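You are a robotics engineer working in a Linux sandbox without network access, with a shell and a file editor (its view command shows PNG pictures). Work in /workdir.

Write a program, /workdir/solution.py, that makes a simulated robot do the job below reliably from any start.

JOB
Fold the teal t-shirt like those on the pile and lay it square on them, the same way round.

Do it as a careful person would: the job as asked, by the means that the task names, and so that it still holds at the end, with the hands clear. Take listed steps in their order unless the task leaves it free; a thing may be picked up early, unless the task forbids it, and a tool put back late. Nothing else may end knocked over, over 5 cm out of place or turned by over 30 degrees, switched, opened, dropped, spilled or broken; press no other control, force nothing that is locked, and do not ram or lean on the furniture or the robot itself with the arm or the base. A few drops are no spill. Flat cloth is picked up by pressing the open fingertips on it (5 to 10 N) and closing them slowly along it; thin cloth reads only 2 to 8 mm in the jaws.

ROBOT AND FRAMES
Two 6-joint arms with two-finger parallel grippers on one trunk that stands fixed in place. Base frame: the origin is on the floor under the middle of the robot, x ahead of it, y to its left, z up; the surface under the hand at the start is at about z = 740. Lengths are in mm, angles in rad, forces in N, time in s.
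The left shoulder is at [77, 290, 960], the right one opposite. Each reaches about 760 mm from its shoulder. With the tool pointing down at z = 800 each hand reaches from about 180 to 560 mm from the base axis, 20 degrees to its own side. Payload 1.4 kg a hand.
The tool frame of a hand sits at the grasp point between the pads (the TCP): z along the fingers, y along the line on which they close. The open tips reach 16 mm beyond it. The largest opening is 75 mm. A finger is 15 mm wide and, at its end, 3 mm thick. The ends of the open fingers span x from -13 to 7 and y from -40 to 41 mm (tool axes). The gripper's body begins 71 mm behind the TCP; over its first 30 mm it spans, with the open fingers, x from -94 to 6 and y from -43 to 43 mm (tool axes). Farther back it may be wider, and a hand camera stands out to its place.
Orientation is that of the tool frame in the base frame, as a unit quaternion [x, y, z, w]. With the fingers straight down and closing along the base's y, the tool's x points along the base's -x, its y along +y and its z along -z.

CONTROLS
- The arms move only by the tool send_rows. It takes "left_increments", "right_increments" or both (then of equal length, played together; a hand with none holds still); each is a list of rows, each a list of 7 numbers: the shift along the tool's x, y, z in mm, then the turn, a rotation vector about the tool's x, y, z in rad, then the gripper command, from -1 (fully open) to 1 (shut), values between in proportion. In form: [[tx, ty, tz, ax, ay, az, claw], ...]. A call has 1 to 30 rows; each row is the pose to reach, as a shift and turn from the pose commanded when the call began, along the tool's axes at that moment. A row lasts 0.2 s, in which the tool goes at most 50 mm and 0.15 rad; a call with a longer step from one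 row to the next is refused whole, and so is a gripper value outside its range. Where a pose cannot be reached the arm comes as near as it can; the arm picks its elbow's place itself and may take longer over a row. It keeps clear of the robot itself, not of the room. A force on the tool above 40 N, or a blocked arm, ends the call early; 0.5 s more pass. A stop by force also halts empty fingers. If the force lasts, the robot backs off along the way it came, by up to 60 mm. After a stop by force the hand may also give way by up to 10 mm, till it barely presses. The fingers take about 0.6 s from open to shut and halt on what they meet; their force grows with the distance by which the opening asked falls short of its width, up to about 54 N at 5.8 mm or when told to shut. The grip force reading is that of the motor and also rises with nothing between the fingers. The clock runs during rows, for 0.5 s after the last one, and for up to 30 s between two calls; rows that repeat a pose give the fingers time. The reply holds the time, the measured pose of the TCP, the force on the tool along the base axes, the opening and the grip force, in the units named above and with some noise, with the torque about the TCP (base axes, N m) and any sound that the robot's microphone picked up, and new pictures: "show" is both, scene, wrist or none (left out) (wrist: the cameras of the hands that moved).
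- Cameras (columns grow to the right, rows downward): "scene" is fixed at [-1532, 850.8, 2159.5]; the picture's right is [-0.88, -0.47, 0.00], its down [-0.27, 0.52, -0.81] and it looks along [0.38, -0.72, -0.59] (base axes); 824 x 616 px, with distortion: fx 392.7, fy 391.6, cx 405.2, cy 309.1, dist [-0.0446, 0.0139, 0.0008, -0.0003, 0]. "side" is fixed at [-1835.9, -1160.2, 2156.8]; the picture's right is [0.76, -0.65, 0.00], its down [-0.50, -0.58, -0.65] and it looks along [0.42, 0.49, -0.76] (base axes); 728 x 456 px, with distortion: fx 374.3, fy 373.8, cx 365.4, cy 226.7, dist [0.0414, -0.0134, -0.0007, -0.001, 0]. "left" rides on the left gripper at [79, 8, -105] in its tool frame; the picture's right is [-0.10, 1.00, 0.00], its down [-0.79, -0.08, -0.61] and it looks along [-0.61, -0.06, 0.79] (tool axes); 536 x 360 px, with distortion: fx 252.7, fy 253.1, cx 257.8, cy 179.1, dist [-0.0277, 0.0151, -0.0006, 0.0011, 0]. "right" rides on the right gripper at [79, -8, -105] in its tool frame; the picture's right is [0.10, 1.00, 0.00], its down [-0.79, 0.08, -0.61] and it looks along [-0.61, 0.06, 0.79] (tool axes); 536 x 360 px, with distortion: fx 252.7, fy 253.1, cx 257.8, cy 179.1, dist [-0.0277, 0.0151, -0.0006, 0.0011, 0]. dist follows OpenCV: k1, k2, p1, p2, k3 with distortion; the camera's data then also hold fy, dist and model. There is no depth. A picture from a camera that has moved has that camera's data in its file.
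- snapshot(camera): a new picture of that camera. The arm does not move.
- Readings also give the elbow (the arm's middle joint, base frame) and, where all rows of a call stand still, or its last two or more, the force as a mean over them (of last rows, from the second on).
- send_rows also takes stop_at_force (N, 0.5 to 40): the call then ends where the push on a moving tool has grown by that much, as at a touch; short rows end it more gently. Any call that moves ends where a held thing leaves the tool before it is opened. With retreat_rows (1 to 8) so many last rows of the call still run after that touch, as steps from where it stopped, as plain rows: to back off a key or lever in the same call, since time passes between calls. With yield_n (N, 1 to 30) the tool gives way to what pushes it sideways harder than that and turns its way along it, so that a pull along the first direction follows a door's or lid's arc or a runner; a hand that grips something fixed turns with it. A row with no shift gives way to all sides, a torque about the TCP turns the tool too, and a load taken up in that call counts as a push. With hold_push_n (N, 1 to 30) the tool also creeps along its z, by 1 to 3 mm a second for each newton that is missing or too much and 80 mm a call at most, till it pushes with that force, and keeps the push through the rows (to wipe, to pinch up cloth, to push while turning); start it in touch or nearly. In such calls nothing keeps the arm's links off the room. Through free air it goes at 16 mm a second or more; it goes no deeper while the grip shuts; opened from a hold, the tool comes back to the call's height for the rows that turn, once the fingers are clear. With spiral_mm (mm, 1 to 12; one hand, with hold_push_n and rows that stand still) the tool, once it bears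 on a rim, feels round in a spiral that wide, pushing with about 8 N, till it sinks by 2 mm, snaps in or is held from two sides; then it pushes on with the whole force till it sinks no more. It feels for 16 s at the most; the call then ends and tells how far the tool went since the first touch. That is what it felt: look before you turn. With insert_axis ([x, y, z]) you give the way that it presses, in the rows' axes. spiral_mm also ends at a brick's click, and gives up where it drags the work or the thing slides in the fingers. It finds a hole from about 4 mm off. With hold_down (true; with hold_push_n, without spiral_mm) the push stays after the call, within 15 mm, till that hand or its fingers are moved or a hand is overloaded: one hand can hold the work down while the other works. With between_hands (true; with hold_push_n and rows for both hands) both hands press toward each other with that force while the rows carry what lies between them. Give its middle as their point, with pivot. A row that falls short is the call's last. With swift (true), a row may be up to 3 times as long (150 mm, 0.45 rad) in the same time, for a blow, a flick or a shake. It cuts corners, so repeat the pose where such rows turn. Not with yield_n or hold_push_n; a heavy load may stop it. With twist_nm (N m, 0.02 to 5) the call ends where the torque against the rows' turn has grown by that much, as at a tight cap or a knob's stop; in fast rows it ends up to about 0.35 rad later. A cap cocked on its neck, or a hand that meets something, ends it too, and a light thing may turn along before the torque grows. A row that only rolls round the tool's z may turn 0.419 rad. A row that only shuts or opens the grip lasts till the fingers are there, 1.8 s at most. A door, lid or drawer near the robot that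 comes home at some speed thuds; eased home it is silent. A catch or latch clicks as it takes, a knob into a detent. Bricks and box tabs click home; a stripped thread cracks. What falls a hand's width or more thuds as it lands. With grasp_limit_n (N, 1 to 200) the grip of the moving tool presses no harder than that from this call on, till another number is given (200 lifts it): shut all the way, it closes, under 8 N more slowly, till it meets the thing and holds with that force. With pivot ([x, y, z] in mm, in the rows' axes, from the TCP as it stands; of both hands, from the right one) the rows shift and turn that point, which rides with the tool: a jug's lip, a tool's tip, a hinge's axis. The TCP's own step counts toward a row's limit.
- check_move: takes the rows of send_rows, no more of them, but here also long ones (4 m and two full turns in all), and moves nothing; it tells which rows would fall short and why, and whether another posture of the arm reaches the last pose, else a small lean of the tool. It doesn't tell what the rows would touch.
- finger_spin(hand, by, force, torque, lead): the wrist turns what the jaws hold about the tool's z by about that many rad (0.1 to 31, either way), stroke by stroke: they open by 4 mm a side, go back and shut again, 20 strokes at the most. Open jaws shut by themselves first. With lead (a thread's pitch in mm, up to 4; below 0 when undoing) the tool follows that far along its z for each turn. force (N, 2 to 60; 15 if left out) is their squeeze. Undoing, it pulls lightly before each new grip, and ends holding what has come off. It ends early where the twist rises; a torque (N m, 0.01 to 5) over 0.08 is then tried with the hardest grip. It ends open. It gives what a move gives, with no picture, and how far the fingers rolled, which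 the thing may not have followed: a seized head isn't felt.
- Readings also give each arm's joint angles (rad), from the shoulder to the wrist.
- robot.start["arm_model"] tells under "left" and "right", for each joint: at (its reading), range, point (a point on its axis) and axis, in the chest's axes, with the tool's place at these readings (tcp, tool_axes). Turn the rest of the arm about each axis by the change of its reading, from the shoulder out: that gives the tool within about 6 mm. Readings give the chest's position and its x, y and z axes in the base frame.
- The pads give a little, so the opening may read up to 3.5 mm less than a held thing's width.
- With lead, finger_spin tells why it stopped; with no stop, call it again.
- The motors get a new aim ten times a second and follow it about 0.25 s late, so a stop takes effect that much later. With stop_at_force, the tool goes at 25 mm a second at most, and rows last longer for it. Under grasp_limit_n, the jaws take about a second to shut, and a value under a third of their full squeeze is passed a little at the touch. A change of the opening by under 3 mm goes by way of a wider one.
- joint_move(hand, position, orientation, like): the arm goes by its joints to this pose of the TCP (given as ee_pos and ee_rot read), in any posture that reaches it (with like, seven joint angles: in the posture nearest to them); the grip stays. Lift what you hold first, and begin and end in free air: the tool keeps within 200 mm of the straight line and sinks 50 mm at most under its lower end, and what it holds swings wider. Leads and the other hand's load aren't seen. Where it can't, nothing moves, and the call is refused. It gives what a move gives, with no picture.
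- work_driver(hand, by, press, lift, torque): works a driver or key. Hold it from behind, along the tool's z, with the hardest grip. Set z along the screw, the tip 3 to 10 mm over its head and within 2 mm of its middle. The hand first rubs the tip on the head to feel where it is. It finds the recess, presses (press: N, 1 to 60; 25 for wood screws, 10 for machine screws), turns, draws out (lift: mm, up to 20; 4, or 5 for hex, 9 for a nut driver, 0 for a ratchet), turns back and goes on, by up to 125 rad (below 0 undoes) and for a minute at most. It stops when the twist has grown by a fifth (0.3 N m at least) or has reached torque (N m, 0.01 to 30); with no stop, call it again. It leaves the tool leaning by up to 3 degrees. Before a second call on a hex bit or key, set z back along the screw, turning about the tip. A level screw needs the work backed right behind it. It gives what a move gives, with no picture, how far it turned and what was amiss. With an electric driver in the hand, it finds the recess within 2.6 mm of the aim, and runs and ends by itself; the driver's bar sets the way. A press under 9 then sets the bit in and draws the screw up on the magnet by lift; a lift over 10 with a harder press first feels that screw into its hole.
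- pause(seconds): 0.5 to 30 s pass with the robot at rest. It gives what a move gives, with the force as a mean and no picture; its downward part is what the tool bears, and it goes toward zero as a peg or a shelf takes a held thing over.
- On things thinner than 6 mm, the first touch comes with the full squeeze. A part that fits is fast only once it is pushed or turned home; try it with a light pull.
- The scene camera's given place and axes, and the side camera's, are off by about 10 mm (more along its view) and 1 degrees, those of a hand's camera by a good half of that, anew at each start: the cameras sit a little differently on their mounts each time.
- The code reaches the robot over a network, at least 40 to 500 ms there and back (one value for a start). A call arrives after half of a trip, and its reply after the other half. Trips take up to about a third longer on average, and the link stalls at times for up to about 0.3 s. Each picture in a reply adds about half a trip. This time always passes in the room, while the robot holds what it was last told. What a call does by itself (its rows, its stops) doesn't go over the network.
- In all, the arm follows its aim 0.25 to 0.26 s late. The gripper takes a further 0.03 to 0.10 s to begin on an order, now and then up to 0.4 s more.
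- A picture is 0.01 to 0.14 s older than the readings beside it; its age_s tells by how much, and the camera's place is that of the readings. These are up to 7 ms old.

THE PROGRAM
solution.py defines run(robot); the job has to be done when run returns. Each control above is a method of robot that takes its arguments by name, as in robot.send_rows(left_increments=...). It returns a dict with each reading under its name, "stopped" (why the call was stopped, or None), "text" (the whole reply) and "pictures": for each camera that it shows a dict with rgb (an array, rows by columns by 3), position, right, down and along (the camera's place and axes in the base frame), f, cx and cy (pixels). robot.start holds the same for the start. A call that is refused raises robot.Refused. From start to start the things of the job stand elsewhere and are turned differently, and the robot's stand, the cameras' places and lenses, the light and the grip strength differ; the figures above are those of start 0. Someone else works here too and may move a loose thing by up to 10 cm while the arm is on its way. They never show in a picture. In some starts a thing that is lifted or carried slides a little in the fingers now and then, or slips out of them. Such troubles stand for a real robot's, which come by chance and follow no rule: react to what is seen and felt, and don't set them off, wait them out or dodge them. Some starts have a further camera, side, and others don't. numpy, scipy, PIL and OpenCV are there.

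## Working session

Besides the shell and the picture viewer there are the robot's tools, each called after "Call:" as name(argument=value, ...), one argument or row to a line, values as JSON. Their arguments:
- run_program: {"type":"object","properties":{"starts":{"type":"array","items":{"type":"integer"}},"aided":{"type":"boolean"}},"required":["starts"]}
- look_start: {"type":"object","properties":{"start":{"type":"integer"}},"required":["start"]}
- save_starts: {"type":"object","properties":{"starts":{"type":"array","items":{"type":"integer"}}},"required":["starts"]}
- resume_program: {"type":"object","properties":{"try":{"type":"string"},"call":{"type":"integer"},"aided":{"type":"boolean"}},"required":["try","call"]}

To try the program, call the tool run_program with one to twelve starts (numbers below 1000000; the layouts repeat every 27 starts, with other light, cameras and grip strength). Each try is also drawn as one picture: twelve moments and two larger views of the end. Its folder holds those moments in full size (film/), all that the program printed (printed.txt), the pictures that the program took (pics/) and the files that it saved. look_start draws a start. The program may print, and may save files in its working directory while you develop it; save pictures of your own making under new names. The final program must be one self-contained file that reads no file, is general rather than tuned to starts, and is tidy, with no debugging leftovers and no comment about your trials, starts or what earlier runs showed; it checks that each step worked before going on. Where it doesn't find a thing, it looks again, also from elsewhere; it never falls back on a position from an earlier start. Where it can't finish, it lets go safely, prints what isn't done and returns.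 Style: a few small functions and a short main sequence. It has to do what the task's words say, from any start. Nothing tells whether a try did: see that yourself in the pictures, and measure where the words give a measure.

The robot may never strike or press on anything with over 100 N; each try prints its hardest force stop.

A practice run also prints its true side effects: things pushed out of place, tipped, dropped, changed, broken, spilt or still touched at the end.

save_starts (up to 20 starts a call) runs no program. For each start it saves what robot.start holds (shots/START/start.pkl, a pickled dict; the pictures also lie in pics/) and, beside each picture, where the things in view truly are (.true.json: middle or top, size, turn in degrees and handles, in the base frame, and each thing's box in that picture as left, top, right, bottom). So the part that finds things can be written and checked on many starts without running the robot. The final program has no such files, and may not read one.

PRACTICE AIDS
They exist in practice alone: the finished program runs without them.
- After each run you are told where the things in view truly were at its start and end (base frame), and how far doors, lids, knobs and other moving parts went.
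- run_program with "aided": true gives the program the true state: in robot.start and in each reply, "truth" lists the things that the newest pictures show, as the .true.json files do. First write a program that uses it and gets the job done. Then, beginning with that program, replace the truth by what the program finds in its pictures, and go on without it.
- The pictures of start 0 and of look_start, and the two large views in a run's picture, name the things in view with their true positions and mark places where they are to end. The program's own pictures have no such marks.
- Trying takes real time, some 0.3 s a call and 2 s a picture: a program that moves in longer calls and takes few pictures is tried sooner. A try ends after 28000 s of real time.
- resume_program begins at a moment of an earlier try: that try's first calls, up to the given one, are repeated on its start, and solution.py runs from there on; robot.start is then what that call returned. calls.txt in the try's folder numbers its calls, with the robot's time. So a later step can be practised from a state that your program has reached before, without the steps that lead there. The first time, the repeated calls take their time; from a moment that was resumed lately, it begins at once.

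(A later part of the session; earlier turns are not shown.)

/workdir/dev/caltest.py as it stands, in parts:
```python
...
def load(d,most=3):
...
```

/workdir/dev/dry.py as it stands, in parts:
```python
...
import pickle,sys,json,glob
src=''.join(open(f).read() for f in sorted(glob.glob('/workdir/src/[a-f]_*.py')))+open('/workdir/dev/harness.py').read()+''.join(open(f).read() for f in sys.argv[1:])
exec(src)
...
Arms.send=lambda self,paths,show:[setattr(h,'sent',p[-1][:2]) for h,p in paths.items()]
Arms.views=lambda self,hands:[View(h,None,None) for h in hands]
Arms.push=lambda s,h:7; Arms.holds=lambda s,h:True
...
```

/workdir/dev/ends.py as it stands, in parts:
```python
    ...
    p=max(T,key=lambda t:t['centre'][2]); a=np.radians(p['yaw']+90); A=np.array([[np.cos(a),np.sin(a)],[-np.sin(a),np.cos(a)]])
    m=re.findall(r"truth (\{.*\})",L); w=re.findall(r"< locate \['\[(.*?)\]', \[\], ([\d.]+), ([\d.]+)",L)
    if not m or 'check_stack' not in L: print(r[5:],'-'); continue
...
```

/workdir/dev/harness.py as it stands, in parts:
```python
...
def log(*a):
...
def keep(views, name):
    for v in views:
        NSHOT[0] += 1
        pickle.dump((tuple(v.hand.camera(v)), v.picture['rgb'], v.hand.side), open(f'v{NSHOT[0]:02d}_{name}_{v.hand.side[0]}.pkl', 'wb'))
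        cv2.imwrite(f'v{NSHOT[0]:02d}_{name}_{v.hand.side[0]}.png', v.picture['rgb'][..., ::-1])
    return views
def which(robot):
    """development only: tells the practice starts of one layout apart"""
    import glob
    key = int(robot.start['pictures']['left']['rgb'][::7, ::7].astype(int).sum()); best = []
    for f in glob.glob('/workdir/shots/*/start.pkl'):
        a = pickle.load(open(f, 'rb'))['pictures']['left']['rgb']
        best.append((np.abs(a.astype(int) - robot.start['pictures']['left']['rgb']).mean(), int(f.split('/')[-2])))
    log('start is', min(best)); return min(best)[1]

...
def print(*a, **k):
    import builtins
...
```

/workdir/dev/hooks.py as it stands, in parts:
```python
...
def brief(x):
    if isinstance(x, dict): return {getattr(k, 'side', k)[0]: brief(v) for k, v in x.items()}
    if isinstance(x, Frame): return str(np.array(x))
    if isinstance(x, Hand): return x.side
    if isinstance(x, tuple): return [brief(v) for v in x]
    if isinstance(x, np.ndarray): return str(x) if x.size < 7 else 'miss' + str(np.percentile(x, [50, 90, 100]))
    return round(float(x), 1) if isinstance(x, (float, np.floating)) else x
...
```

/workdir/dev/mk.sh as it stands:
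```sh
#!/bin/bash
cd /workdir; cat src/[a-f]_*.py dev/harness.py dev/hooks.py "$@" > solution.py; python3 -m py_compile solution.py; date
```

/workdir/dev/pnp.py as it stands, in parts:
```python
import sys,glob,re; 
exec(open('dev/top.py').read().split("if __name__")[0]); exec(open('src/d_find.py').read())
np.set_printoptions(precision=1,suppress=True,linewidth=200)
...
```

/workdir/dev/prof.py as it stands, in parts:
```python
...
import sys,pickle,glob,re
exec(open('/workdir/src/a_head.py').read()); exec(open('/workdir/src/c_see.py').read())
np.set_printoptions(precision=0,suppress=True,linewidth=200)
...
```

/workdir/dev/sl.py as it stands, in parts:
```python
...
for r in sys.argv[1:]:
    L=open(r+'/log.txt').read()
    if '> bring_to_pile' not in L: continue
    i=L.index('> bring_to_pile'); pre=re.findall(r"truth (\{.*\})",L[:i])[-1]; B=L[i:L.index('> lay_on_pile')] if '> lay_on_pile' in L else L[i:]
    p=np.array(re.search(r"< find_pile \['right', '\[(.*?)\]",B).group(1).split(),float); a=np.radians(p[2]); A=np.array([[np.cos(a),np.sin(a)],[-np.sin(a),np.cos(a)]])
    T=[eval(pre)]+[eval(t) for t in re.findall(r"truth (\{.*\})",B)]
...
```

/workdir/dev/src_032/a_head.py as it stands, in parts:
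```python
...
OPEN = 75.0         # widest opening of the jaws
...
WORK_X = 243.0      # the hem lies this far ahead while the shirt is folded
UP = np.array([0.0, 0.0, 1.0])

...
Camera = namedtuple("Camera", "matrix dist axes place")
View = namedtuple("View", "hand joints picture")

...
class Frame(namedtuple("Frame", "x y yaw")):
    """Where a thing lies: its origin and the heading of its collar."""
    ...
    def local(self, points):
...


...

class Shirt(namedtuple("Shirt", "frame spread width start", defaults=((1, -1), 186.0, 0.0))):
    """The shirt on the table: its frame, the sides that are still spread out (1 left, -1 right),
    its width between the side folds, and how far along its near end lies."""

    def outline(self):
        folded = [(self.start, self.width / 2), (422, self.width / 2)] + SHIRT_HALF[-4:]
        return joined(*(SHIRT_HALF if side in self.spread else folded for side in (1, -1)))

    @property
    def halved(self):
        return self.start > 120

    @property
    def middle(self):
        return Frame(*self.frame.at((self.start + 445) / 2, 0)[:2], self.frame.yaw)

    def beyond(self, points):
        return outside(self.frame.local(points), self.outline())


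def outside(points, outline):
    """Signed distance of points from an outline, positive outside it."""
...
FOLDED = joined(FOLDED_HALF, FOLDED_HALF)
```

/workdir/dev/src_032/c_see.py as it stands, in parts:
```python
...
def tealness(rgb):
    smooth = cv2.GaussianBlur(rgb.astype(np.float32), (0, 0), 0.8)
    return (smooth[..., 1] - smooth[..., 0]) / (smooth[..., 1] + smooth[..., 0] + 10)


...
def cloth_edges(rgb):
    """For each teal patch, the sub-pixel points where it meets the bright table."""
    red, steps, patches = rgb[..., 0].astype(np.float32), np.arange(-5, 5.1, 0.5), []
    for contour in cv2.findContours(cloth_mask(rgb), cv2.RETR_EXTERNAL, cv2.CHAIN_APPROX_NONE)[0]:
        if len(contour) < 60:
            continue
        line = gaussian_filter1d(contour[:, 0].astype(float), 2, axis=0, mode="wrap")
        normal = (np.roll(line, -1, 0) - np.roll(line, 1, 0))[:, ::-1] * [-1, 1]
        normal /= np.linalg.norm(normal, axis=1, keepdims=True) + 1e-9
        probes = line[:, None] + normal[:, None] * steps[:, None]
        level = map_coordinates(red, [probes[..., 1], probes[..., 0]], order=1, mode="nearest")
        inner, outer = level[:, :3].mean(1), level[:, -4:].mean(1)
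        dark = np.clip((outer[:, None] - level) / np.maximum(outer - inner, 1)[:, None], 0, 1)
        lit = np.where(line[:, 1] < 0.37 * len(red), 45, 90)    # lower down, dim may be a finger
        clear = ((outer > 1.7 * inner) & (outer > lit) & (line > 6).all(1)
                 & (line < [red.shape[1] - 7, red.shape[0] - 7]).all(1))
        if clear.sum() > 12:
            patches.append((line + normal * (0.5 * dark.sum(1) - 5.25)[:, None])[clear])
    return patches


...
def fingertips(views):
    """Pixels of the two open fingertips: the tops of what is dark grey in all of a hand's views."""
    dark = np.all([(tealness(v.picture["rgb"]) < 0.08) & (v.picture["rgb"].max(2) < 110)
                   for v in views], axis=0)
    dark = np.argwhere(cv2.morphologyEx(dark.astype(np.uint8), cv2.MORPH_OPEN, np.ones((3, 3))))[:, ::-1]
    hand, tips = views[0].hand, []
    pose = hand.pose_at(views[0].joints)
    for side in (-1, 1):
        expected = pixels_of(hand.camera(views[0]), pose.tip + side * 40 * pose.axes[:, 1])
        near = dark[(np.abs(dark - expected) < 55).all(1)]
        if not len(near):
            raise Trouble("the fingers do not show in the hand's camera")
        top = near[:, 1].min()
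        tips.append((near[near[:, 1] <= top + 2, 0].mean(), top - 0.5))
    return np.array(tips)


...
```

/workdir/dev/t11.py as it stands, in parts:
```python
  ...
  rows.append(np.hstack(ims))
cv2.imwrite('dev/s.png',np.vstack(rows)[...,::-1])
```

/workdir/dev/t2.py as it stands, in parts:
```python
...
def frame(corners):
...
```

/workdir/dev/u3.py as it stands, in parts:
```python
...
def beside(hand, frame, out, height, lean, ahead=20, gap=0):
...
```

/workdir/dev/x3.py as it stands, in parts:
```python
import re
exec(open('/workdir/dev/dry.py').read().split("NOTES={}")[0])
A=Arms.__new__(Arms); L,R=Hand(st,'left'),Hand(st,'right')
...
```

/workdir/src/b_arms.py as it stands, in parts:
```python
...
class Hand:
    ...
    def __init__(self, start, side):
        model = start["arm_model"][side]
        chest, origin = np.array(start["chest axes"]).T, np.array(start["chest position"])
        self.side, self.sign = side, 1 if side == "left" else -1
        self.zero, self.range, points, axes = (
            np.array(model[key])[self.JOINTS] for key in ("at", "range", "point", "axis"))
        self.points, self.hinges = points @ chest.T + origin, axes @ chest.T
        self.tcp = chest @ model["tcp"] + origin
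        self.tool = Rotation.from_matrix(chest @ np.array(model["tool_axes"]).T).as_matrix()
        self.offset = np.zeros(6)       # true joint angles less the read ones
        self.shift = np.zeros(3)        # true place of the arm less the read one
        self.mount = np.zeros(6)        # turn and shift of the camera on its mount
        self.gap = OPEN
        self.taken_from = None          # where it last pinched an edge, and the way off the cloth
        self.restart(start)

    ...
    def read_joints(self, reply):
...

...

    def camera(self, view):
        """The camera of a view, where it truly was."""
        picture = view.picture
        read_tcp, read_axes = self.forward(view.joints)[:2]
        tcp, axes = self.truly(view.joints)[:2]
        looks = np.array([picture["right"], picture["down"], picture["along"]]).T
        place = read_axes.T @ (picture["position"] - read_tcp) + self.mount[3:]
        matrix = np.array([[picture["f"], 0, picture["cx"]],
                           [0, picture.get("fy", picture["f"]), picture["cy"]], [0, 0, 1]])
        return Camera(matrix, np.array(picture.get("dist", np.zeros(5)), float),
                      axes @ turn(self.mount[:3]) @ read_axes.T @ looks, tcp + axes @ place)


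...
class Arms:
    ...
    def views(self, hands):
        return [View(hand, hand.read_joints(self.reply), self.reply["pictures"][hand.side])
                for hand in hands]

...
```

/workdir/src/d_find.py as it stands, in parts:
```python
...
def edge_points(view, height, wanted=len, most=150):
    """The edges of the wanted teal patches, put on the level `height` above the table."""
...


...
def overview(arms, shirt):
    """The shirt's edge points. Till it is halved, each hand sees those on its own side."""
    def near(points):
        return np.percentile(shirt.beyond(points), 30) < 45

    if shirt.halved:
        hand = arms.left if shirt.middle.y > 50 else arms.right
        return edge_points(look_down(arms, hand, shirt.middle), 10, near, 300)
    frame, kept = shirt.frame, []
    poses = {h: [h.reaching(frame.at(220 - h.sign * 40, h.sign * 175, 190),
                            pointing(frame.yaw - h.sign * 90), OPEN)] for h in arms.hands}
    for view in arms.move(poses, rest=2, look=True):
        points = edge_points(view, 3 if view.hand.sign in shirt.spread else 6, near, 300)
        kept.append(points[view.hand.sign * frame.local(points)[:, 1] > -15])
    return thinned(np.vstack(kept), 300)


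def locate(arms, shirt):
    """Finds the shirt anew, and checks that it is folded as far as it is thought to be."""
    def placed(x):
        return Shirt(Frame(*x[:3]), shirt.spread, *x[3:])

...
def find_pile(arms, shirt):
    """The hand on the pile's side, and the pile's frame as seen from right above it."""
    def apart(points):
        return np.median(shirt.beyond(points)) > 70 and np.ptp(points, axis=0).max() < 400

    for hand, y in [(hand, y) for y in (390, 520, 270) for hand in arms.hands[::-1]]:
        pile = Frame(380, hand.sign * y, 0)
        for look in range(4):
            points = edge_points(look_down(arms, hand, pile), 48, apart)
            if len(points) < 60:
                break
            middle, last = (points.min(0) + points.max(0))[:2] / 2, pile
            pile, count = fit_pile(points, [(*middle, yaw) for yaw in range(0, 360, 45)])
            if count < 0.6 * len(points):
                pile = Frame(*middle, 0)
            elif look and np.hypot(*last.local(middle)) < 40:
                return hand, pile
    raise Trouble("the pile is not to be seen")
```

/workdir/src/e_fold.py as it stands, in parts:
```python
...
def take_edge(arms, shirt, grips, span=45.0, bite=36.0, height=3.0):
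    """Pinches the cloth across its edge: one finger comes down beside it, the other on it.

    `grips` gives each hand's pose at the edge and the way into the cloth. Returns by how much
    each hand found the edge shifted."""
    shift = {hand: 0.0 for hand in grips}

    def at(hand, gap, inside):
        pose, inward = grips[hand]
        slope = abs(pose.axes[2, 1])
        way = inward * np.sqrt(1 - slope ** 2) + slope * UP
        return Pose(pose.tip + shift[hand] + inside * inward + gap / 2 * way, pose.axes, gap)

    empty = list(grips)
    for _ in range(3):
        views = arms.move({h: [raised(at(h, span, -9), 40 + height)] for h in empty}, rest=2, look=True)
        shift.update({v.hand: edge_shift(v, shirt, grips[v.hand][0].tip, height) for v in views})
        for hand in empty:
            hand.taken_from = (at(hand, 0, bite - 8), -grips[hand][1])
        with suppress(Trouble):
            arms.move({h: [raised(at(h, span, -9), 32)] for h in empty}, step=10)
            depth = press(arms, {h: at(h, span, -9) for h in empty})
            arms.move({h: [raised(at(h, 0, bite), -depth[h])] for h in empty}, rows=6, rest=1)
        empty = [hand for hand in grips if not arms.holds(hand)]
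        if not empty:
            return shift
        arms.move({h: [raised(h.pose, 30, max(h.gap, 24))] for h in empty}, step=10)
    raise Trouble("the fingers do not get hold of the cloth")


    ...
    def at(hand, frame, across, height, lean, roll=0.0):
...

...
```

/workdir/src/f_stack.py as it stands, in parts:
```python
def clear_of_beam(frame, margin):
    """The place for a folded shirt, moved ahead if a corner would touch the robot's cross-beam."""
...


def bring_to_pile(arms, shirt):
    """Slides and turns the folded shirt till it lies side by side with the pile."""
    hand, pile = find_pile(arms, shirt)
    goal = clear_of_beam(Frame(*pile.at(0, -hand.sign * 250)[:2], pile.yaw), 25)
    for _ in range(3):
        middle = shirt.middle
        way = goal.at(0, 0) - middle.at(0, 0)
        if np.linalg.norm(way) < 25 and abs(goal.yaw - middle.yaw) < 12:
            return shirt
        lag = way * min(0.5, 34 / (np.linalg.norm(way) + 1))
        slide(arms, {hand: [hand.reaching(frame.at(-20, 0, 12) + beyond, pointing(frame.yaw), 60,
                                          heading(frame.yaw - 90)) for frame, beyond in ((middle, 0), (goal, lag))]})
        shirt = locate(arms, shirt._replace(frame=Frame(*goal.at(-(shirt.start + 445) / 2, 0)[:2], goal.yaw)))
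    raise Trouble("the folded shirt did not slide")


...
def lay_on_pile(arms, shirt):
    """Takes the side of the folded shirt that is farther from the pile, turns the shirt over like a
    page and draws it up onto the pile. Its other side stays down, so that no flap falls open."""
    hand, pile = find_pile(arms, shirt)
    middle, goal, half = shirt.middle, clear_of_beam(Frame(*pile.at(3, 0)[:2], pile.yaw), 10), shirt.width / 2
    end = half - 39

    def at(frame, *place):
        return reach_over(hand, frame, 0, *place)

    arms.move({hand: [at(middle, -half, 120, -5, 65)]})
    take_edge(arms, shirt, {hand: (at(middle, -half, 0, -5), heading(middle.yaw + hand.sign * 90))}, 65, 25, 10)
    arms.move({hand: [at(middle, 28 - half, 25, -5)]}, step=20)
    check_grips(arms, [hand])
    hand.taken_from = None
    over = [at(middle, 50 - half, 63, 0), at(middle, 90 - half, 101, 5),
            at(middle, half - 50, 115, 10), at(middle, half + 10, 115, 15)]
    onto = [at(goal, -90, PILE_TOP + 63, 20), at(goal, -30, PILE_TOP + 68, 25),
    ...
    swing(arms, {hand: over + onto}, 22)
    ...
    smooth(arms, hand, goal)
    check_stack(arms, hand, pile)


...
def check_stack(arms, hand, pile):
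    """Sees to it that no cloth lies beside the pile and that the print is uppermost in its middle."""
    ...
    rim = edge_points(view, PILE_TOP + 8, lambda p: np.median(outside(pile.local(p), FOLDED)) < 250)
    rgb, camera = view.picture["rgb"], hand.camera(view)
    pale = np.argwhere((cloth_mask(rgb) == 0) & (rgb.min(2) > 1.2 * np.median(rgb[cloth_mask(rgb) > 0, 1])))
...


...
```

Call:
save_starts(
  starts=[47,200,201,202,203,204,205,206,207,208,209,210,211,212,213,214,215,216,217,218],
)

```text
shots/47: start.pkl, pics/000_scene.true.json, pics/000_right.true.json, pics/000_left.true.json, pics/000_side.true.json
shots/200: start.pkl, pics/000_scene.true.json, pics/000_right.true.json, pics/000_left.true.json, pics/000_side.true.json
shots/201: start.pkl, pics/000_scene.true.json, pics/000_right.true.json, pics/000_left.true.json, pics/000_side.true.json
shots/202: start.pkl, pics/000_scene.true.json, pics/000_right.true.json, pics/000_left.true.json, pics/000_side.true.json
shots/203: start.pkl, pics/000_scene.true.json, pics/000_right.true.json, pics/000_left.true.json, pics/000_side.true.json
shots/204: start.pkl, pics/000_scene.true.json, pics/000_right.true.json, pics/000_left.true.json, pics/000_side.true.json
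shots/205: start.pkl, pics/000_scene.true.json, pics/000_right.true.json, pics/000_left.true.json, pics/000_side.true.json
shots/206: start.pkl, pics/000_scene.true.json, pics/000_right.true.json, pics/000_left.true.json, pics/000_side.true.json
shots/207: start.pkl, pics/000_scene.true.json, pics/000_right.true.json, pics/000_left.true.json, pics/000_side.true.json
shots/208: start.pkl, pics/000_scene.true.json, pics/000_right.true.json, pics/000_left.true.json, pics/000_side.true.json
shots/209: start.pkl, pics/000_scene.true.json, pics/000_right.true.json, pics/000_left.true.json, pics/000_side.true.json
shots/210: start.pkl, pics/000_scene.true.json, pics/000_right.true.json, pics/000_left.true.json, pics/000_side.true.json
shots/211: start.pkl, pics/000_scene.true.json, pics/000_right.true.json, pics/000_left.true.json, pics/000_side.true.json
shots/212: start.pkl, pics/000_scene.true.json, pics/000_right.true.json, pics/000_left.true.json, pics/000_side.true.json
shots/213: start.pkl, pics/000_scene.true.json, pics/000_right.true.json, pics/000_left.true.json, pics/000_side.true.json
shots/214: start.pkl, pics/000_scene.true.json, pics/000_right.true.json, pics/000_left.true.json, pics/000_side.true.json
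shots/215: start.pkl, pics/000_scene.true.json, pics/000_right.true.json, pics/000_left.true.json, pics/000_side.true.json
shots/216: start.pkl, pics/000_scene.true.json, pics/000_right.true.json, pics/000_left.true.json, pics/000_side.true.json
shots/217: start.pkl, pics/000_scene.true.json, pics/000_right.true.json, pics/000_left.true.json, pics/000_side.true.json
shots/218: start.pkl, pics/000_scene.true.json, pics/000_right.true.json, pics/000_left.true.json, pics/000_side.true.json
```

Call:
save_starts(
  starts=[219,220,221,222,223,224,225,226,227,228,229,230,231,232,233,234,235,236,237,238],
)

```text
shots/219: start.pkl, pics/000_scene.true.json, pics/000_right.true.json, pics/000_left.true.json, pics/000_side.true.json
shots/220: start.pkl, pics/000_scene.true.json, pics/000_right.true.json, pics/000_left.true.json, pics/000_side.true.json
shots/221: start.pkl, pics/000_scene.true.json, pics/000_right.true.json, pics/000_left.true.json, pics/000_side.true.json
shots/222: start.pkl, pics/000_scene.true.json, pics/000_right.true.json, pics/000_left.true.json, pics/000_side.true.json
shots/223: start.pkl, pics/000_scene.true.json, pics/000_right.true.json, pics/000_left.true.json, pics/000_side.true.json
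shots/224: start.pkl, pics/000_scene.true.json, pics/000_right.true.json, pics/000_left.true.json, pics/000_side.true.json
shots/225: start.pkl, pics/000_scene.true.json, pics/000_right.true.json, pics/000_left.true.json, pics/000_side.true.json
shots/226: start.pkl, pics/000_scene.true.json, pics/000_right.true.json, pics/000_left.true.json, pics/000_side.true.json
shots/227: start.pkl, pics/000_scene.true.json, pics/000_right.true.json, pics/000_left.true.json, pics/000_side.true.json
shots/228: start.pkl, pics/000_scene.true.json, pics/000_right.true.json, pics/000_left.true.json, pics/000_side.true.json
shots/229: start.pkl, pics/000_scene.true.json, pics/000_right.true.json, pics/000_left.true.json, pics/000_side.true.json
shots/230: start.pkl, pics/000_scene.true.json, pics/000_right.true.json, pics/000_left.true.json, pics/000_side.true.json
shots/231: start.pkl, pics/000_scene.true.json, pics/000_right.true.json, pics/000_left.true.json, pics/000_side.true.json
shots/232: start.pkl, pics/000_scene.true.json, pics/000_right.true.json, pics/000_left.true.json, pics/000_side.true.json
shots/233: start.pkl, pics/000_scene.true.json, pics/000_right.true.json, pics/000_left.true.json, pics/000_side.true.json
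shots/234: start.pkl, pics/000_scene.true.json, pics/000_right.true.json, pics/000_left.true.json, pics/000_side.true.json
shots/235: start.pkl, pics/000_scene.true.json, pics/000_right.true.json, pics/000_left.true.json, pics/000_side.true.json
shots/236: start.pkl, pics/000_scene.true.json, pics/000_right.true.json, pics/000_left.true.json, pics/000_side.true.json
shots/237: start.pkl, pics/000_scene.true.json, pics/000_right.true.json, pics/000_left.true.json, pics/000_side.true.json
shots/238: start.pkl, pics/000_scene.true.json, pics/000_right.true.json, pics/000_left.true.json, pics/000_side.true.json
```

Call:
save_starts(
  starts=[239,240,241,242,243,244,245,246,247,248,249,250,251,252,253,254,255,256,257,258],
)

```text
shots/239: start.pkl, pics/000_scene.true.json, pics/000_right.true.json, pics/000_left.true.json, pics/000_side.true.json
shots/240: start.pkl, pics/000_scene.true.json, pics/000_right.true.json, pics/000_left.true.json, pics/000_side.true.json
shots/241: start.pkl, pics/000_scene.true.json, pics/000_right.true.json, pics/000_left.true.json, pics/000_side.true.json
shots/242: start.pkl, pics/000_scene.true.json, pics/000_right.true.json, pics/000_left.true.json, pics/000_side.true.json
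shots/243: start.pkl, pics/000_scene.true.json, pics/000_right.true.json, pics/000_left.true.json, pics/000_side.true.json
shots/244: start.pkl, pics/000_scene.true.json, pics/000_right.true.json, pics/000_left.true.json, pics/000_side.true.json
shots/245: start.pkl, pics/000_scene.true.json, pics/000_right.true.json, pics/000_left.true.json, pics/000_side.true.json
shots/246: start.pkl, pics/000_scene.true.json, pics/000_right.true.json, pics/000_left.true.json, pics/000_side.true.json
shots/247: start.pkl, pics/000_scene.true.json, pics/000_right.true.json, pics/000_left.true.json, pics/000_side.true.json
shots/248: start.pkl, pics/000_scene.true.json, pics/000_right.true.json, pics/000_left.true.json, pics/000_side.true.json
shots/249: start.pkl, pics/000_scene.true.json, pics/000_right.true.json, pics/000_left.true.json, pics/000_side.true.json
shots/250: start.pkl, pics/000_scene.true.json, pics/000_right.true.json, pics/000_left.true.json, pics/000_side.true.json
shots/251: start.pkl, pics/000_scene.true.json, pics/000_right.true.json, pics/000_left.true.json, pics/000_side.true.json
shots/252: start.pkl, pics/000_scene.true.json, pics/000_right.true.json, pics/000_left.true.json, pics/000_side.true.json
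shots/253: start.pkl, pics/000_scene.true.json, pics/000_right.true.json, pics/000_left.true.json, pics/000_side.true.json
shots/254: start.pkl, pics/000_scene.true.json, pics/000_right.true.json, pics/000_left.true.json, pics/000_side.true.json
shots/255: start.pkl, pics/000_scene.true.json, pics/000_right.true.json, pics/000_left.true.json, pics/000_side.true.json
shots/256: start.pkl, pics/000_scene.true.json, pics/000_right.true.json, pics/000_left.true.json, pics/000_side.true.json
shots/257: start.pkl, pics/000_scene.true.json, pics/000_right.true.json, pics/000_left.true.json, pics/000_side.true.json
shots/258: start.pkl, pics/000_scene.true.json, pics/000_right.true.json, pics/000_left.true.json, pics/000_side.true.json
```

```bash
cd /workdir; cat > dev/col.py <<'EOF'
import pickle,glob,numpy as np,cv2
rows=[];ims=[]
for f in sorted(glob.glob('shots/*/start.pkl'),key=lambda f:int(f.split('/')[1])):
    st=pickle.load(open(f,'rb'))
    for s in('left','right'):
        rgb=st['pictures'][s]['rgb']; sm=cv2.GaussianBlur(rgb.astype(np.float32),(0,0),0.8)
        px=sm.reshape(-1,3); red=px[:,0]
        table=np.median(px[red>np.percentile(red,85)],0)
        body=np.median(sm[-30:,200:330].reshape(-1,3),0)
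        t=(px[:,1]-px[:,0])/(px[:,1]+px[:,0]+10); cl=np.median(px[t>0.2],0) if (t>0.2).sum()>500 else np.full(3,np.nan)
        rows.append((int(f.split('/')[1]),s=='left',*table,*body,*cl,rgb.shape[1],rgb.shape[0],st['pictures'][s]['f'])); ims.append(rgb)
R=np.array(rows); np.set_printoptions(precision=2,suppress=True,linewidth=200)
for n,i in(('table',2),('body',5),('cloth',8)):
    print(n,'G',np.nanpercentile(R[:,i+1],[0,5,50,95,100]),'R/G',np.nanpercentile(R[:,i]/R[:,i+1],[0,5,50,95,100]),'B/G',np.nanpercentile(R[:,i+2]/R[:,i+1],[0,5,50,95,100]))
for n,i in(('body',5),('cloth',8)):
    Q=R[:,i:i+3]/R[:,2:5]; print(n,'over table G',np.nanpercentile(Q[:,1],[0,5,50,95,100]),'R/G',np.nanpercentile(Q[:,0]/Q[:,1],[0,5,50,95,100]),'B/G',np.nanpercentile(Q[:,2]/Q[:,1],[0,5,50,95,100]))
print('size',np.unique(R[:,11:13],axis=0),'f',np.percentile(R[:,13],[0,50,100]))
pick=[*np.argsort(R[:,2]/R[:,3])[[0,1,2,-1,-2]],*np.argsort(R[:,4]/R[:,3])[[0,-1,-2]],*np.argsort(R[:,3])[[0,1,-1,-2]],*np.argsort(R[:,6])[[0,1,-1,-2]]]
T=[cv2.putText(cv2.resize(ims[i],(440,296))[...,::-1].copy(),str(R[i,:2]),(3,14),0,.5,(0,0,255)) for i in pick]
cv2.imwrite('dev/s.png',np.vstack([np.hstack(T[i:i+4]) for i in range(0,16,4)]))
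EOF
python3 dev/col.py
```

```text
table G [145.86 166.04 195.96 237.02 254.56] R/G [0.86 1.   1.05 1.12 1.17] B/G [0.8  0.81 0.85 0.9  0.94]
body G [ 28.29  32.11  44.5   68.59 177.89] R/G [0.81 0.97 1.04 1.13 1.19] B/G [0.79 0.83 0.9  0.97 1.01]
cloth G [ 80.23  91.08 108.18 138.32 154.55] R/G [0.43 0.51 0.56 0.59 0.61] B/G [0.87 0.89 0.94 0.99 1.04]
body over table G [0.16 0.18 0.22 0.31 0.91] R/G [0.94 0.97 0.99 1.01 1.12] B/G [0.96 1.   1.06 1.1  1.12]
cloth over table G [0.48 0.51 0.56 0.6  0.63] R/G [0.49 0.5  0.53 0.54 0.6 ] B/G [1.08 1.09 1.1  1.11 1.12]
size [[536. 360.]] f [252.7 252.7 252.7]
```

View /workdir/dev/s.png

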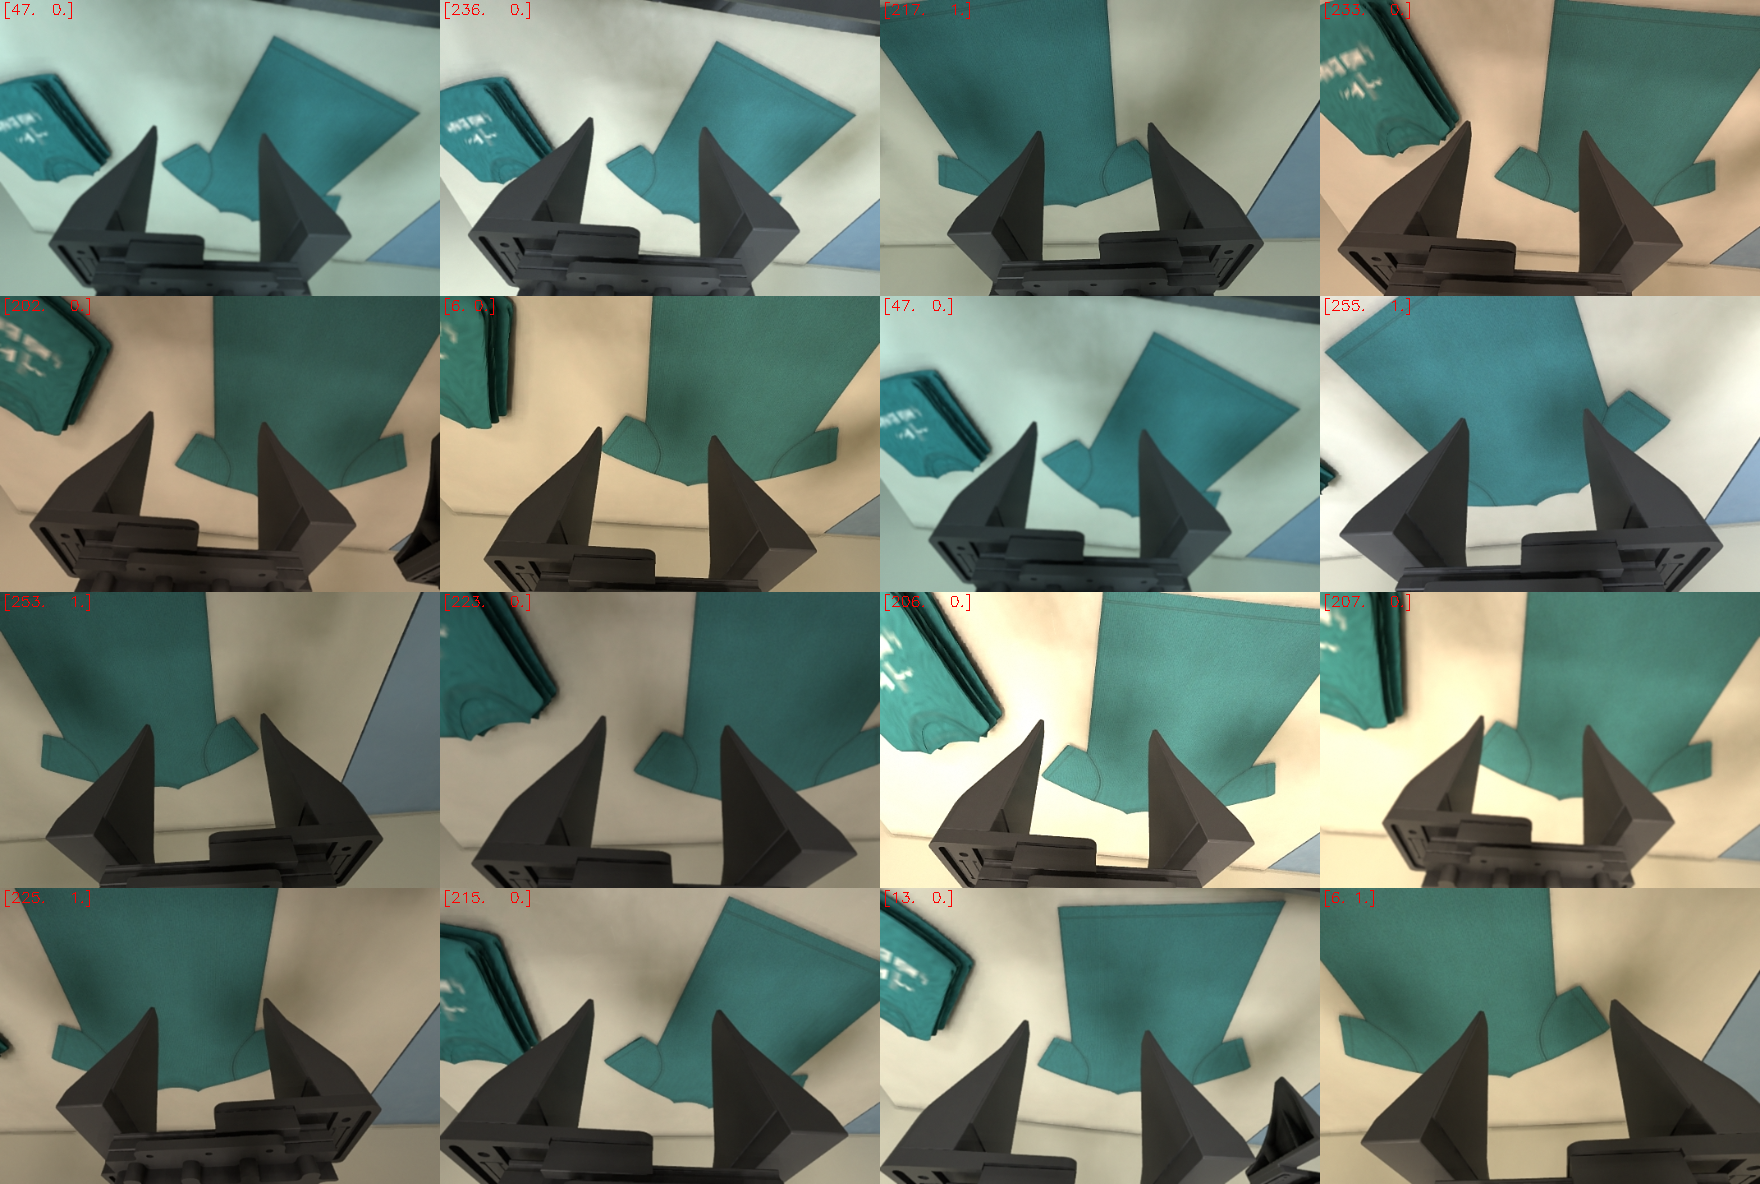

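```bash
cd /workdir; cat dev/caltest.py; ls runs/033_start47 runs/033_start47/pics; cat runs/033_start47/pics/001*left.json | head -40
```

```text
import pickle,glob,sys,json,time,os
exec(''.join(open(f).read() for f in sorted(glob.glob('/workdir/src/[a-d]_*.py'))))
np.set_printoptions(precision=1,suppress=True,linewidth=220)
def true_shirt(k):
    for f in glob.glob(f'/workdir/shots/{k%27}/**/*.true.json',recursive=True):
        j=json.load(open(f))
        for t in (j if isinstance(j,list) else j.get('things',[])):
            if t['name']=='teal t-shirt':
                c=np.array(t['corners'])[:,:2]; h=c[np.argsort(c[:,0])[:2]]; h=h[np.argsort(h[:,1])]; d=h[1]-h[0]
                return Frame(*h.mean(0),np.degrees(np.arctan2(-d[0],d[1])))
def load(d,most=3):
    k=int(d.split('start')[1]); st=pickle.load(open(f'/workdir/shots/{k if os.path.exists(f"/workdir/shots/{k}") else k%27}/start.pkl','rb'))
    hands=[Hand(st,'left'),Hand(st,'right')]; views={}
    for h in hands:
        p=st['pictures'][h.side]; tcp,ax=h.forward(h.joints)[:2]
        place=ax.T@(p['position']-tcp); looks=ax.T@np.array([p['right'],p['down'],p['along']]).T; views[h]=[]
        for f in [f for f in sorted(glob.glob(f'{d}/pics/*_{h.side}.json')) if '/000_' not in f][:most]:
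            p=json.load(open(f)); p['rgb']=cv2.imread(f[:-4]+'png')[...,::-1]
            A=Rotation.from_matrix(np.array([p['right'],p['down'],p['along']]).T@looks.T).as_matrix()
            j,e=h.solve(Pose(p['position']-A@place+TIP*A[:,2],A,75),h.zero,0)
            views[h].append(View(h,j,p))
    return k,hands,[v for pair in zip(*views.values()) for v in pair]
if __name__=='__main__':
  for d in sys.argv[1:]:
    k,hands,views=load(d); t=time.process_time()
    g=guess_shirt(views); shirt,miss=calibrate(hands,views,g); t=time.process_time()-t
    print(k,'guess',np.array(g)-true_shirt(k),'fit',np.array(shirt)-true_shirt(k),'miss',np.round([np.median(np.abs(outline_misses(v,shirt_sights(v,shirt,60),shirt))) for v in views],1),*[np.degrees(h.offset) for h in hands],f'{t:.1f}s')
runs/033_start47:
calls.txt
film
film.png
log.txt
pics
printed.txt
solution.py
v01_survey_l.pkl
v01_survey_l.png
v02_survey_r.pkl
v02_survey_r.png
v03_survey_l.pkl
v03_survey_l.png
v04_survey_r.pkl
v04_survey_r.png
v05_survey_l.pkl
v05_survey_l.png
v06_survey_r.pkl
v06_survey_r.png

runs/033_start47/pics:
000_left.json
000_left.png
000_right.json
000_right.png
000_scene.json
000_scene.png
000_side.json
000_side.png
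001_left.json
001_left.png
001_right.json
001_right.png
002_left.json
002_left.png
002_right.json
002_right.png
003_left.json
003_left.png
003_right.json
003_right.png
{"position": [249.7, 199.5, 1051.8], "right": [0.0984, 0.9951, 0.0068], "down": [0.7927, -0.0826, 0.604], "along": [0.6017, -0.0541, -0.7969], "f": 252.7, "cx": 257.8, "cy": 179.1, "fy": 253.1, "dist": [-0.0277, 0.0151, -0.0006, 0.0011, 0], "model": "radial", "age_s": 0.038}
```

```bash
cd /workdir; python3 - <<'EOF'
def sub(path, old, new):
    s=open(path).read(); assert s.count(old)==1,(path,old,s.count(old)); open(path,'w').write(s.replace(old,new))
a,b,c,d,e,f=['src/'+n for n in('a_head.py','b_arms.py','c_see.py','d_find.py','e_fold.py','f_stack.py')]
sub(a,'UP = np.array','TABLE_RGB = (206, 196, 167)     # each camera is balanced so that the work top has this colour\nUP = np.array')
sub(a,'View = namedtuple("View", "hand joints picture")','View = namedtuple("View", "hand joints picture rgb")')
sub(a,'''class Shirt(namedtuple("Shirt", "frame spread width start", defaults=((1, -1), 186.0, 0.0))):
    """The shirt on the table: its frame, the sides that are still spread out (1 left, -1 right),
    its width between the side folds, and how far along its near end lies."""
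''','''class Shirt(namedtuple("Shirt", "frame spread width start beside", defaults=((1, -1), 186.0, 0.0, None))):
    """The shirt on the table: its frame, the sides that are still spread out (1 left, -1 right), its
    width between the side folds, how far along its near end lies, and the pile once it lies beside it."""
''')
sub(b,'''        self.gap = OPEN
''','''        colours = start["pictures"][side]["rgb"].reshape(-1, 3)
        self.balance = TABLE_RGB / np.median(colours[colours[:, 0] >= np.percentile(colours[:, 0], 85)], axis=0)
        self.gap = OPEN
''')
sub(b,'''    def camera(self, view):''','''    def view(self, reply):
        picture = reply["pictures"][self.side]
        return View(self, self.read_joints(reply), picture, (picture["rgb"] * self.balance).astype(np.float32))

    def camera(self, view):''')
sub(b,'''        return [View(hand, hand.read_joints(self.reply), self.reply["pictures"][hand.side])
                for hand in hands]''','''        return [hand.view(self.reply) for hand in hands]''')
sub(c,'rgb.astype(np.float32), (0, 0)','rgb, (0, 0)')
sub(c,'rgb[..., 0].astype(np.float32), np','rgb[..., 0], np')
sub(c,'> 0.12','> 0.13')
sub(c,'''[(tealness(v.picture["rgb"]) < 0.08) & (v.picture["rgb"].max(2) < 110)
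                   for v in views]''','''[(tealness(v.rgb) < 0.08) & (v.rgb.max(2) < 110) for v in views]''')
sub(c,'view.picture["rgb"]','view.rgb')
sub(f,'view.picture["rgb"]','view.rgb')
sub(d,'''        return edge_points(look_down(arms, hand, shirt.middle), 10, near, 300)
''','''        points = edge_points(look_down(arms, hand, shirt.middle), 10, near, 300)
        return points[outside(shirt.beside.local(points), FOLDED) > shirt.beyond(points)] if shirt.beside else points
''')
sub(d,'return Shirt(Frame(*x[:3]), shirt.spread, *x[3:])','return shirt._replace(frame=Frame(*x[:3]), width=x[3], start=x[4])')
sub(d,'return np.median(shirt.beyond(points)) > 70 and np.ptp(points, axis=0).max() < 400','return np.percentile(shirt.beyond(points), 75) > 70 and np.ptp(points, axis=0).max() < 550')
sub(d,'''48, apart)
''','''48, apart, 200)
            points = points[shirt.beyond(points) > 25]
''')
sub(f,'min(0.5, 34 /','min(0.5, 15 /')
sub(f,'-hand.sign * 250','-hand.sign * 252')
sub(f,'''    for _ in range(3):
        middle = shirt.middle
        way =''','''    shirt = shirt._replace(beside=pile)
    for _ in range(3):
        middle = shirt.middle
        way =''')
sub('dev/harness.py','v.picture[\'rgb\'], v.hand.side)','v.picture[\'rgb\'], v.hand.side)')
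sub('dev/dry.py','View(h,None,None)','View(h,None,None,None)')
sub('dev/caltest.py',"views[h].append(View(h,j,p))","views[h].append(View(h,j,p,(p['rgb']*h.balance).astype(np.float32)))")
sub('dev/caltest.py',"    for h in hands:\n","    for h in hands:\n        c=cv2.imread(f'{d}/pics/000_{h.side}.png')[...,::-1].reshape(-1,3); h.balance=TABLE_RGB/np.median(c[c[:,0]>=np.percentile(c[:,0],85)],axis=0)\n")
sub('dev/hooks.py',"    if isinstance(x, Hand)","    if x is None: return x\n    if isinstance(x, Hand)")
EOF
python3 dev/caltest.py runs/033_* runs/032_start{1,6,9,10,17} 2>&1 | cut -c1-220
cat > dev/replay.py <<'EOF'
import pickle,glob,sys,re
exec(''.join(open(f).read() for f in sorted(glob.glob('/workdir/src/[a-f]_*.py'))))
np.set_printoptions(precision=1,suppress=True,linewidth=220)
class FH:
    def __init__(s,sign): s.sign=sign
    def camera(s,v): return v.picture
class FA: left,right=FH(1),FH(-1); hands=(left,right)
def view(f):
    cam,rgb,side=pickle.load(open(f,'rb')); c=cv2.imread(f.rsplit('/',1)[0]+f'/pics/000_{side}.png')[...,::-1].reshape(-1,3)
    return View(getattr(FA,side),None,Camera(*cam),(rgb*(TABLE_RGB/np.median(c[c[:,0]>=np.percentile(c[:,0],85)],axis=0))).astype(np.float32))
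Q=[]
look_down=lambda *a: view(Q.pop(0) if len(Q)>1 else Q[0])
num=lambda s:np.array(s.split(),float)
if __name__=='__main__':
  for r in sys.argv[1:]:
    L=open(r+'/log.txt').read()
    if '> bring_to_pile' not in L: continue
    i=L.index('> bring_to_pile'); m=re.findall(r"< locate \['\[(.*?)\]', \[\], ([\d.]+), ([\d.]+)",L[:i])[-1]; s=Shirt(Frame(*num(m[0])),(),float(m[1]),float(m[2]))
    F=sorted(glob.glob(r+'/v*_r.pkl')); F=F[[('find_pile' in f) for f in F].index(True):]
    import itertools
    G=[(k,list(g)) for k,g in itertools.groupby(F,lambda f:f.split('/')[-1][4:-6])]
    old=[num(x) for x in re.findall(r"< find_pile \['right', '\[(.*?)\]",L)]; out=[]
    try:
      for k,g in G:
        Q[:]=g
        if k=='find_pile': pile=find_pile(FA,s)[1]; out.append(f'pile {np.array(pile)-old.pop(0)}')
        if k=='locate':
            goal=clear_of_beam(Frame(*pile.at(0,252)[:2],pile.yaw),25); s=locate(FA,s._replace(beside=pile,frame=Frame(*goal.at(-(s.start+445)/2,0)[:2],goal.yaw))); out.append(f'shirt {pile.local(s.middle.at(0,0))} {s.frame.yaw-pile.yaw:.0f} w{s.width:.0f}')
        if k=='check_stack': Q[:]=g[-1:]; check_stack(FA,FA.right,pile); out.append('ok')
    except Trouble as t: out.append(t)
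    print(r[5:],*out)
EOF
python3 dev/replay.py runs/033_* runs/032_*
```

```text
28 guess [-10.9  -0.6   0. ] fit [-0.7 -0.8  0.1] miss [0.3 0.4 0.6 0.7 0.4 0.4] [ 0.3 -0.1  0.  -1.  -1.3 -0.3] [ 0.2 -0.1  0.  -0.4  0.4 -0.1] 8.4s
30 guess [-14.7   3.4  -1.3] fit [-1.9  0.8  0.1] miss [0.3 0.4 0.5 0.3 0.4 0.5] [ 0.3 -0.1 -0.  -2.2  0.6  1.5] [ 0.3 -0.3  0.  -0.4  0.  -0.3] 9.3s
31 guess [-14.2   2.6  -0.5] fit [-3.  -0.8  0.3] miss [0.4 0.4 0.6 1.  0.9 0.8] [ 0.1 -0.5  0.  -0.8 -0.3  2.6] [ 0.1 -0.4  0.  -0.6 -0.4  1.7] 10.6s
32 guess [-4.  -0.4  3.5] fit [-3.5  9.2 -0.5] miss [0.1 0.2 0.5 0.6 0.3 0.5] [ 0.  -0.4 -0.2 -5.4 -0.1  0.8] [-0.   0.   0.2  3.5 -1.2  2.6] 8.8s
40 guess [3.5 8.3 0.8] fit [-4.5  2.9 -0.6] miss [0.3 0.3 0.7 0.6 0.7 0.6] [ 0.4 -0.2  0.  -0.1  0.1 -2.9] [ 0.4 -0.1  0.1  2.   1.9 -0.2] 8.3s
43 guess [-13.8 -11.1   0.7] fit [-1.8 -0.8  0.5] miss [0.4 0.3 0.8 0.5 0.2 0.5] [ 0.5 -0.2  0.  -1.4  0.5 -0.8] [ 0.2 -0.3  0.  -0.7 -1.   1.5] 7.5s
46 guess [17.9  2.7 -1.1] fit [-0.8 -4.4 -0. ] miss [0.3 0.3 0.5 0.3 0.3 0.4] [ 0.2  0.1  0.2  4.7 -2.7 -2.3] [ 0.2 -0.1  0.  -0.3  0.5 -1.2] 8.1s
47 guess [5.  7.9 0.2] fit [ 0.9  4.7 -1. ] miss [0.4 0.5 0.6 0.6 0.6 0.7] [ 0.4 -0.2  0.1 -0.3 -2.   0.9] [ 0.5 -0.1  0.2  2.9  0.4  0.2] 7.0s
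48 guess [ 21.8 -12.2   2.7] fit [-3.1  4.1  0.1] miss [0.6 0.8 0.7 0.8 0.5 0.7] [ 0.3 -0.2  0.1  1.4  1.2 -0.9] [ 0.3  0.   0.2  5.  -2.3 -0.6] 8.8s
50 guess [-13.8  -5.7   2. ] fit [-3.3  4.4 -0.4] miss [0.4 0.3 0.9 0.7 0.7 0.5] [ 0.3 -0.3 -0.1 -3.1  1.1 -1.4] [ 0.4 -0.1  0.1  1.3  2.  -1.9] 8.6s
51 guess [-11.8  14.1  -4.3] fit [-1.4  6.5 -0.5] miss [0.5 0.4 1.  0.3 0.4 0.6] [ 0.1 -0.2  0.  -0.7 -0.3  3.9] [ 0.1  0.2  0.2  4.6 -0.8  0.2] 7.8s
53 guess [-10.8   4.4  -5.7] fit [-1.4 -6.   0.1] miss [0.5 0.5 0.7 0.4 0.3 0.5] [ 0.4 -0.3  0.1  0.6 -2.   0.6] [ 0.2 -0.5 -0.1 -2.5  0.3  3. ] 11.4s
1 guess [-1.4 -0.9  0.3] fit [ 0.5 -0.3 -0. ] miss [0.4 0.3 0.8 0.7 0.5 0.5] [ 0.4 -0.1  0.  -1.1 -1.2 -0.2] [ 0.3 -0.   0.  -0.7  0.3  0.3] 7.4s
6 guess [-13.8  12.2  -2.2] fit [-3.7 -2.8  0. ] miss [0.3 0.2 0.5 0.5 0.6 0.7] [ 0.1 -0.3  0.  -0.4  0.8  1.8] [ 0.2 -0.4 -0.1 -2.2  1.1 -0.6] 7.3s
9 guess [-8.1  9.8 -3.5] fit [-2.9  0.3  0. ] miss [0.4 0.3 1.4 0.2 0.6 0.6] [ 0.1 -0.2  0.1  0.2  0.3  3.6] [ 0.2 -0.   0.1  1.2  0.1 -1.1] 8.2s
10 guess [ 4.   9.8 -3.4] fit [-5.5 -3.6  0.2] miss [0.5 0.4 1.1 0.6 0.7 0.7] [ 0.2 -0.1  0.2  4.1  0.7  2.5] [ 0.2 -0.2  0.1  0.3  2.8  0.6] 8.0s
17 guess [ 7.1 -8.3 -0.4] fit [-4.6  2.   0.1] miss [0.4 0.4 1.1 0.4 0.7 0.6] [ 0.2 -0.2  0.1  1.7  1.6  1.2] [ 0.2 -0.1  0.1  2.6  0.2 -1.5] 7.6s
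033_start28 pile [ 0.1  0.  -0.1] shirt [ 24.9 236.9] 0 w194 pile [ 0.1 -0.   0. ] ok
033_start30 pile [-0.1  0.   0. ] shirt [  8.6 247.4] 8 w200 pile [-0.1  0.   0.1] ok
033_start31 pile [-0.  0. -0.] shirt [ -0.5 251.8] 1 w192 pile [-0.  0. -0.] ok
033_start32 pile [ 0.  -0.  -0.1] shirt [ 10.  233.3] 2 w195 pile [-0.1  0.  -0. ] ok
033_start40 pile [-0.  0. -0.] shirt [ 15.4 248.2] 6 w200 pile [ 0.1  0.  -0. ] ok
033_start43 pile [-0.  0.  0.] shirt [  3.4 250.3] 2 w199 pile [ 0.1 -0.  -0.1] ok
033_start46 pile [ 0.1 -0.  -0. ] shirt [ -8.9 244.7] -1 w196 pile [ 0.4 -0.  -0. ] ok
033_start48 pile [-0.1  0.  -0. ] shirt [ 14.2 228. ] 3 w187
033_start50 pile [-0.  0.  0.] shirt [  9.6 250.3] 0 w191 pile [ 0.   0.1 -0.1] ok
033_start51 pile [-0.1  0.   0.1] shirt [  1.8 251.1] -2 w201 pile [-0. -0.  0.] ok
033_start53 pile [-0. -0. -0.] shirt [ -9.4 245.6] -0 w190 pile [-0.1 -0.  -0. ] ok
032_start10 pile [ 0.  0. -0.] shirt [  5.5 243.8] 3 w193 pile [ 0.1  0.  -0. ] ok
032_start11 pile [-0.1  0.   0.1] shirt [  1.8 242.3] 1 w191 pile [ 0. -0.  0.] ok
032_start14 pile [-0.   0.1  0. ] shirt [ -3.2 242.8] 1 w189 pile [-0.  0.  0.] ok
032_start17 pile [-0.1  0.   0. ] shirt [ 39.7 221.1] -3 w191 pile [-0. -0. -0.] ok
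032_start19 pile [-0.   0.  -0.1] shirt [ -8.1 247. ] 2 w191 pile [-0.  0.  0.] ok
032_start2 pile [-0.1 -0.1  0.1] shirt [  8.3 242.1] 2 w189 pile [-0. -0. -0.] ok
032_start4 pile [-0.1  0.  -0. ] shirt [  5.  252.8] 4 w193 pile [-0.1  0.  -0. ] the print does not lie uppermost in the middle of the pile
032_start5 pile [-0.1 -0.  -0.1] shirt [  8.9 232.6] 2 w193 pile [ 0.  0. -0.] ok
032_start6 pile [ 0.1 -0.   0. ] shirt [  6. 235.] 2 w203 pile [-0.   0.  -0.1] ok
032_start8 pile [-0.  0. -0.] shirt [ -4.6 240.8] 2 w192 pile [-0.  0.  0.] ok
032_start9 pile [-0.1  0.1  0.1] shirt [ -8.3 240.4] -1 w195 pile [-0.2  0.1  0. ] the shirt does not lie within the pile's edges
```

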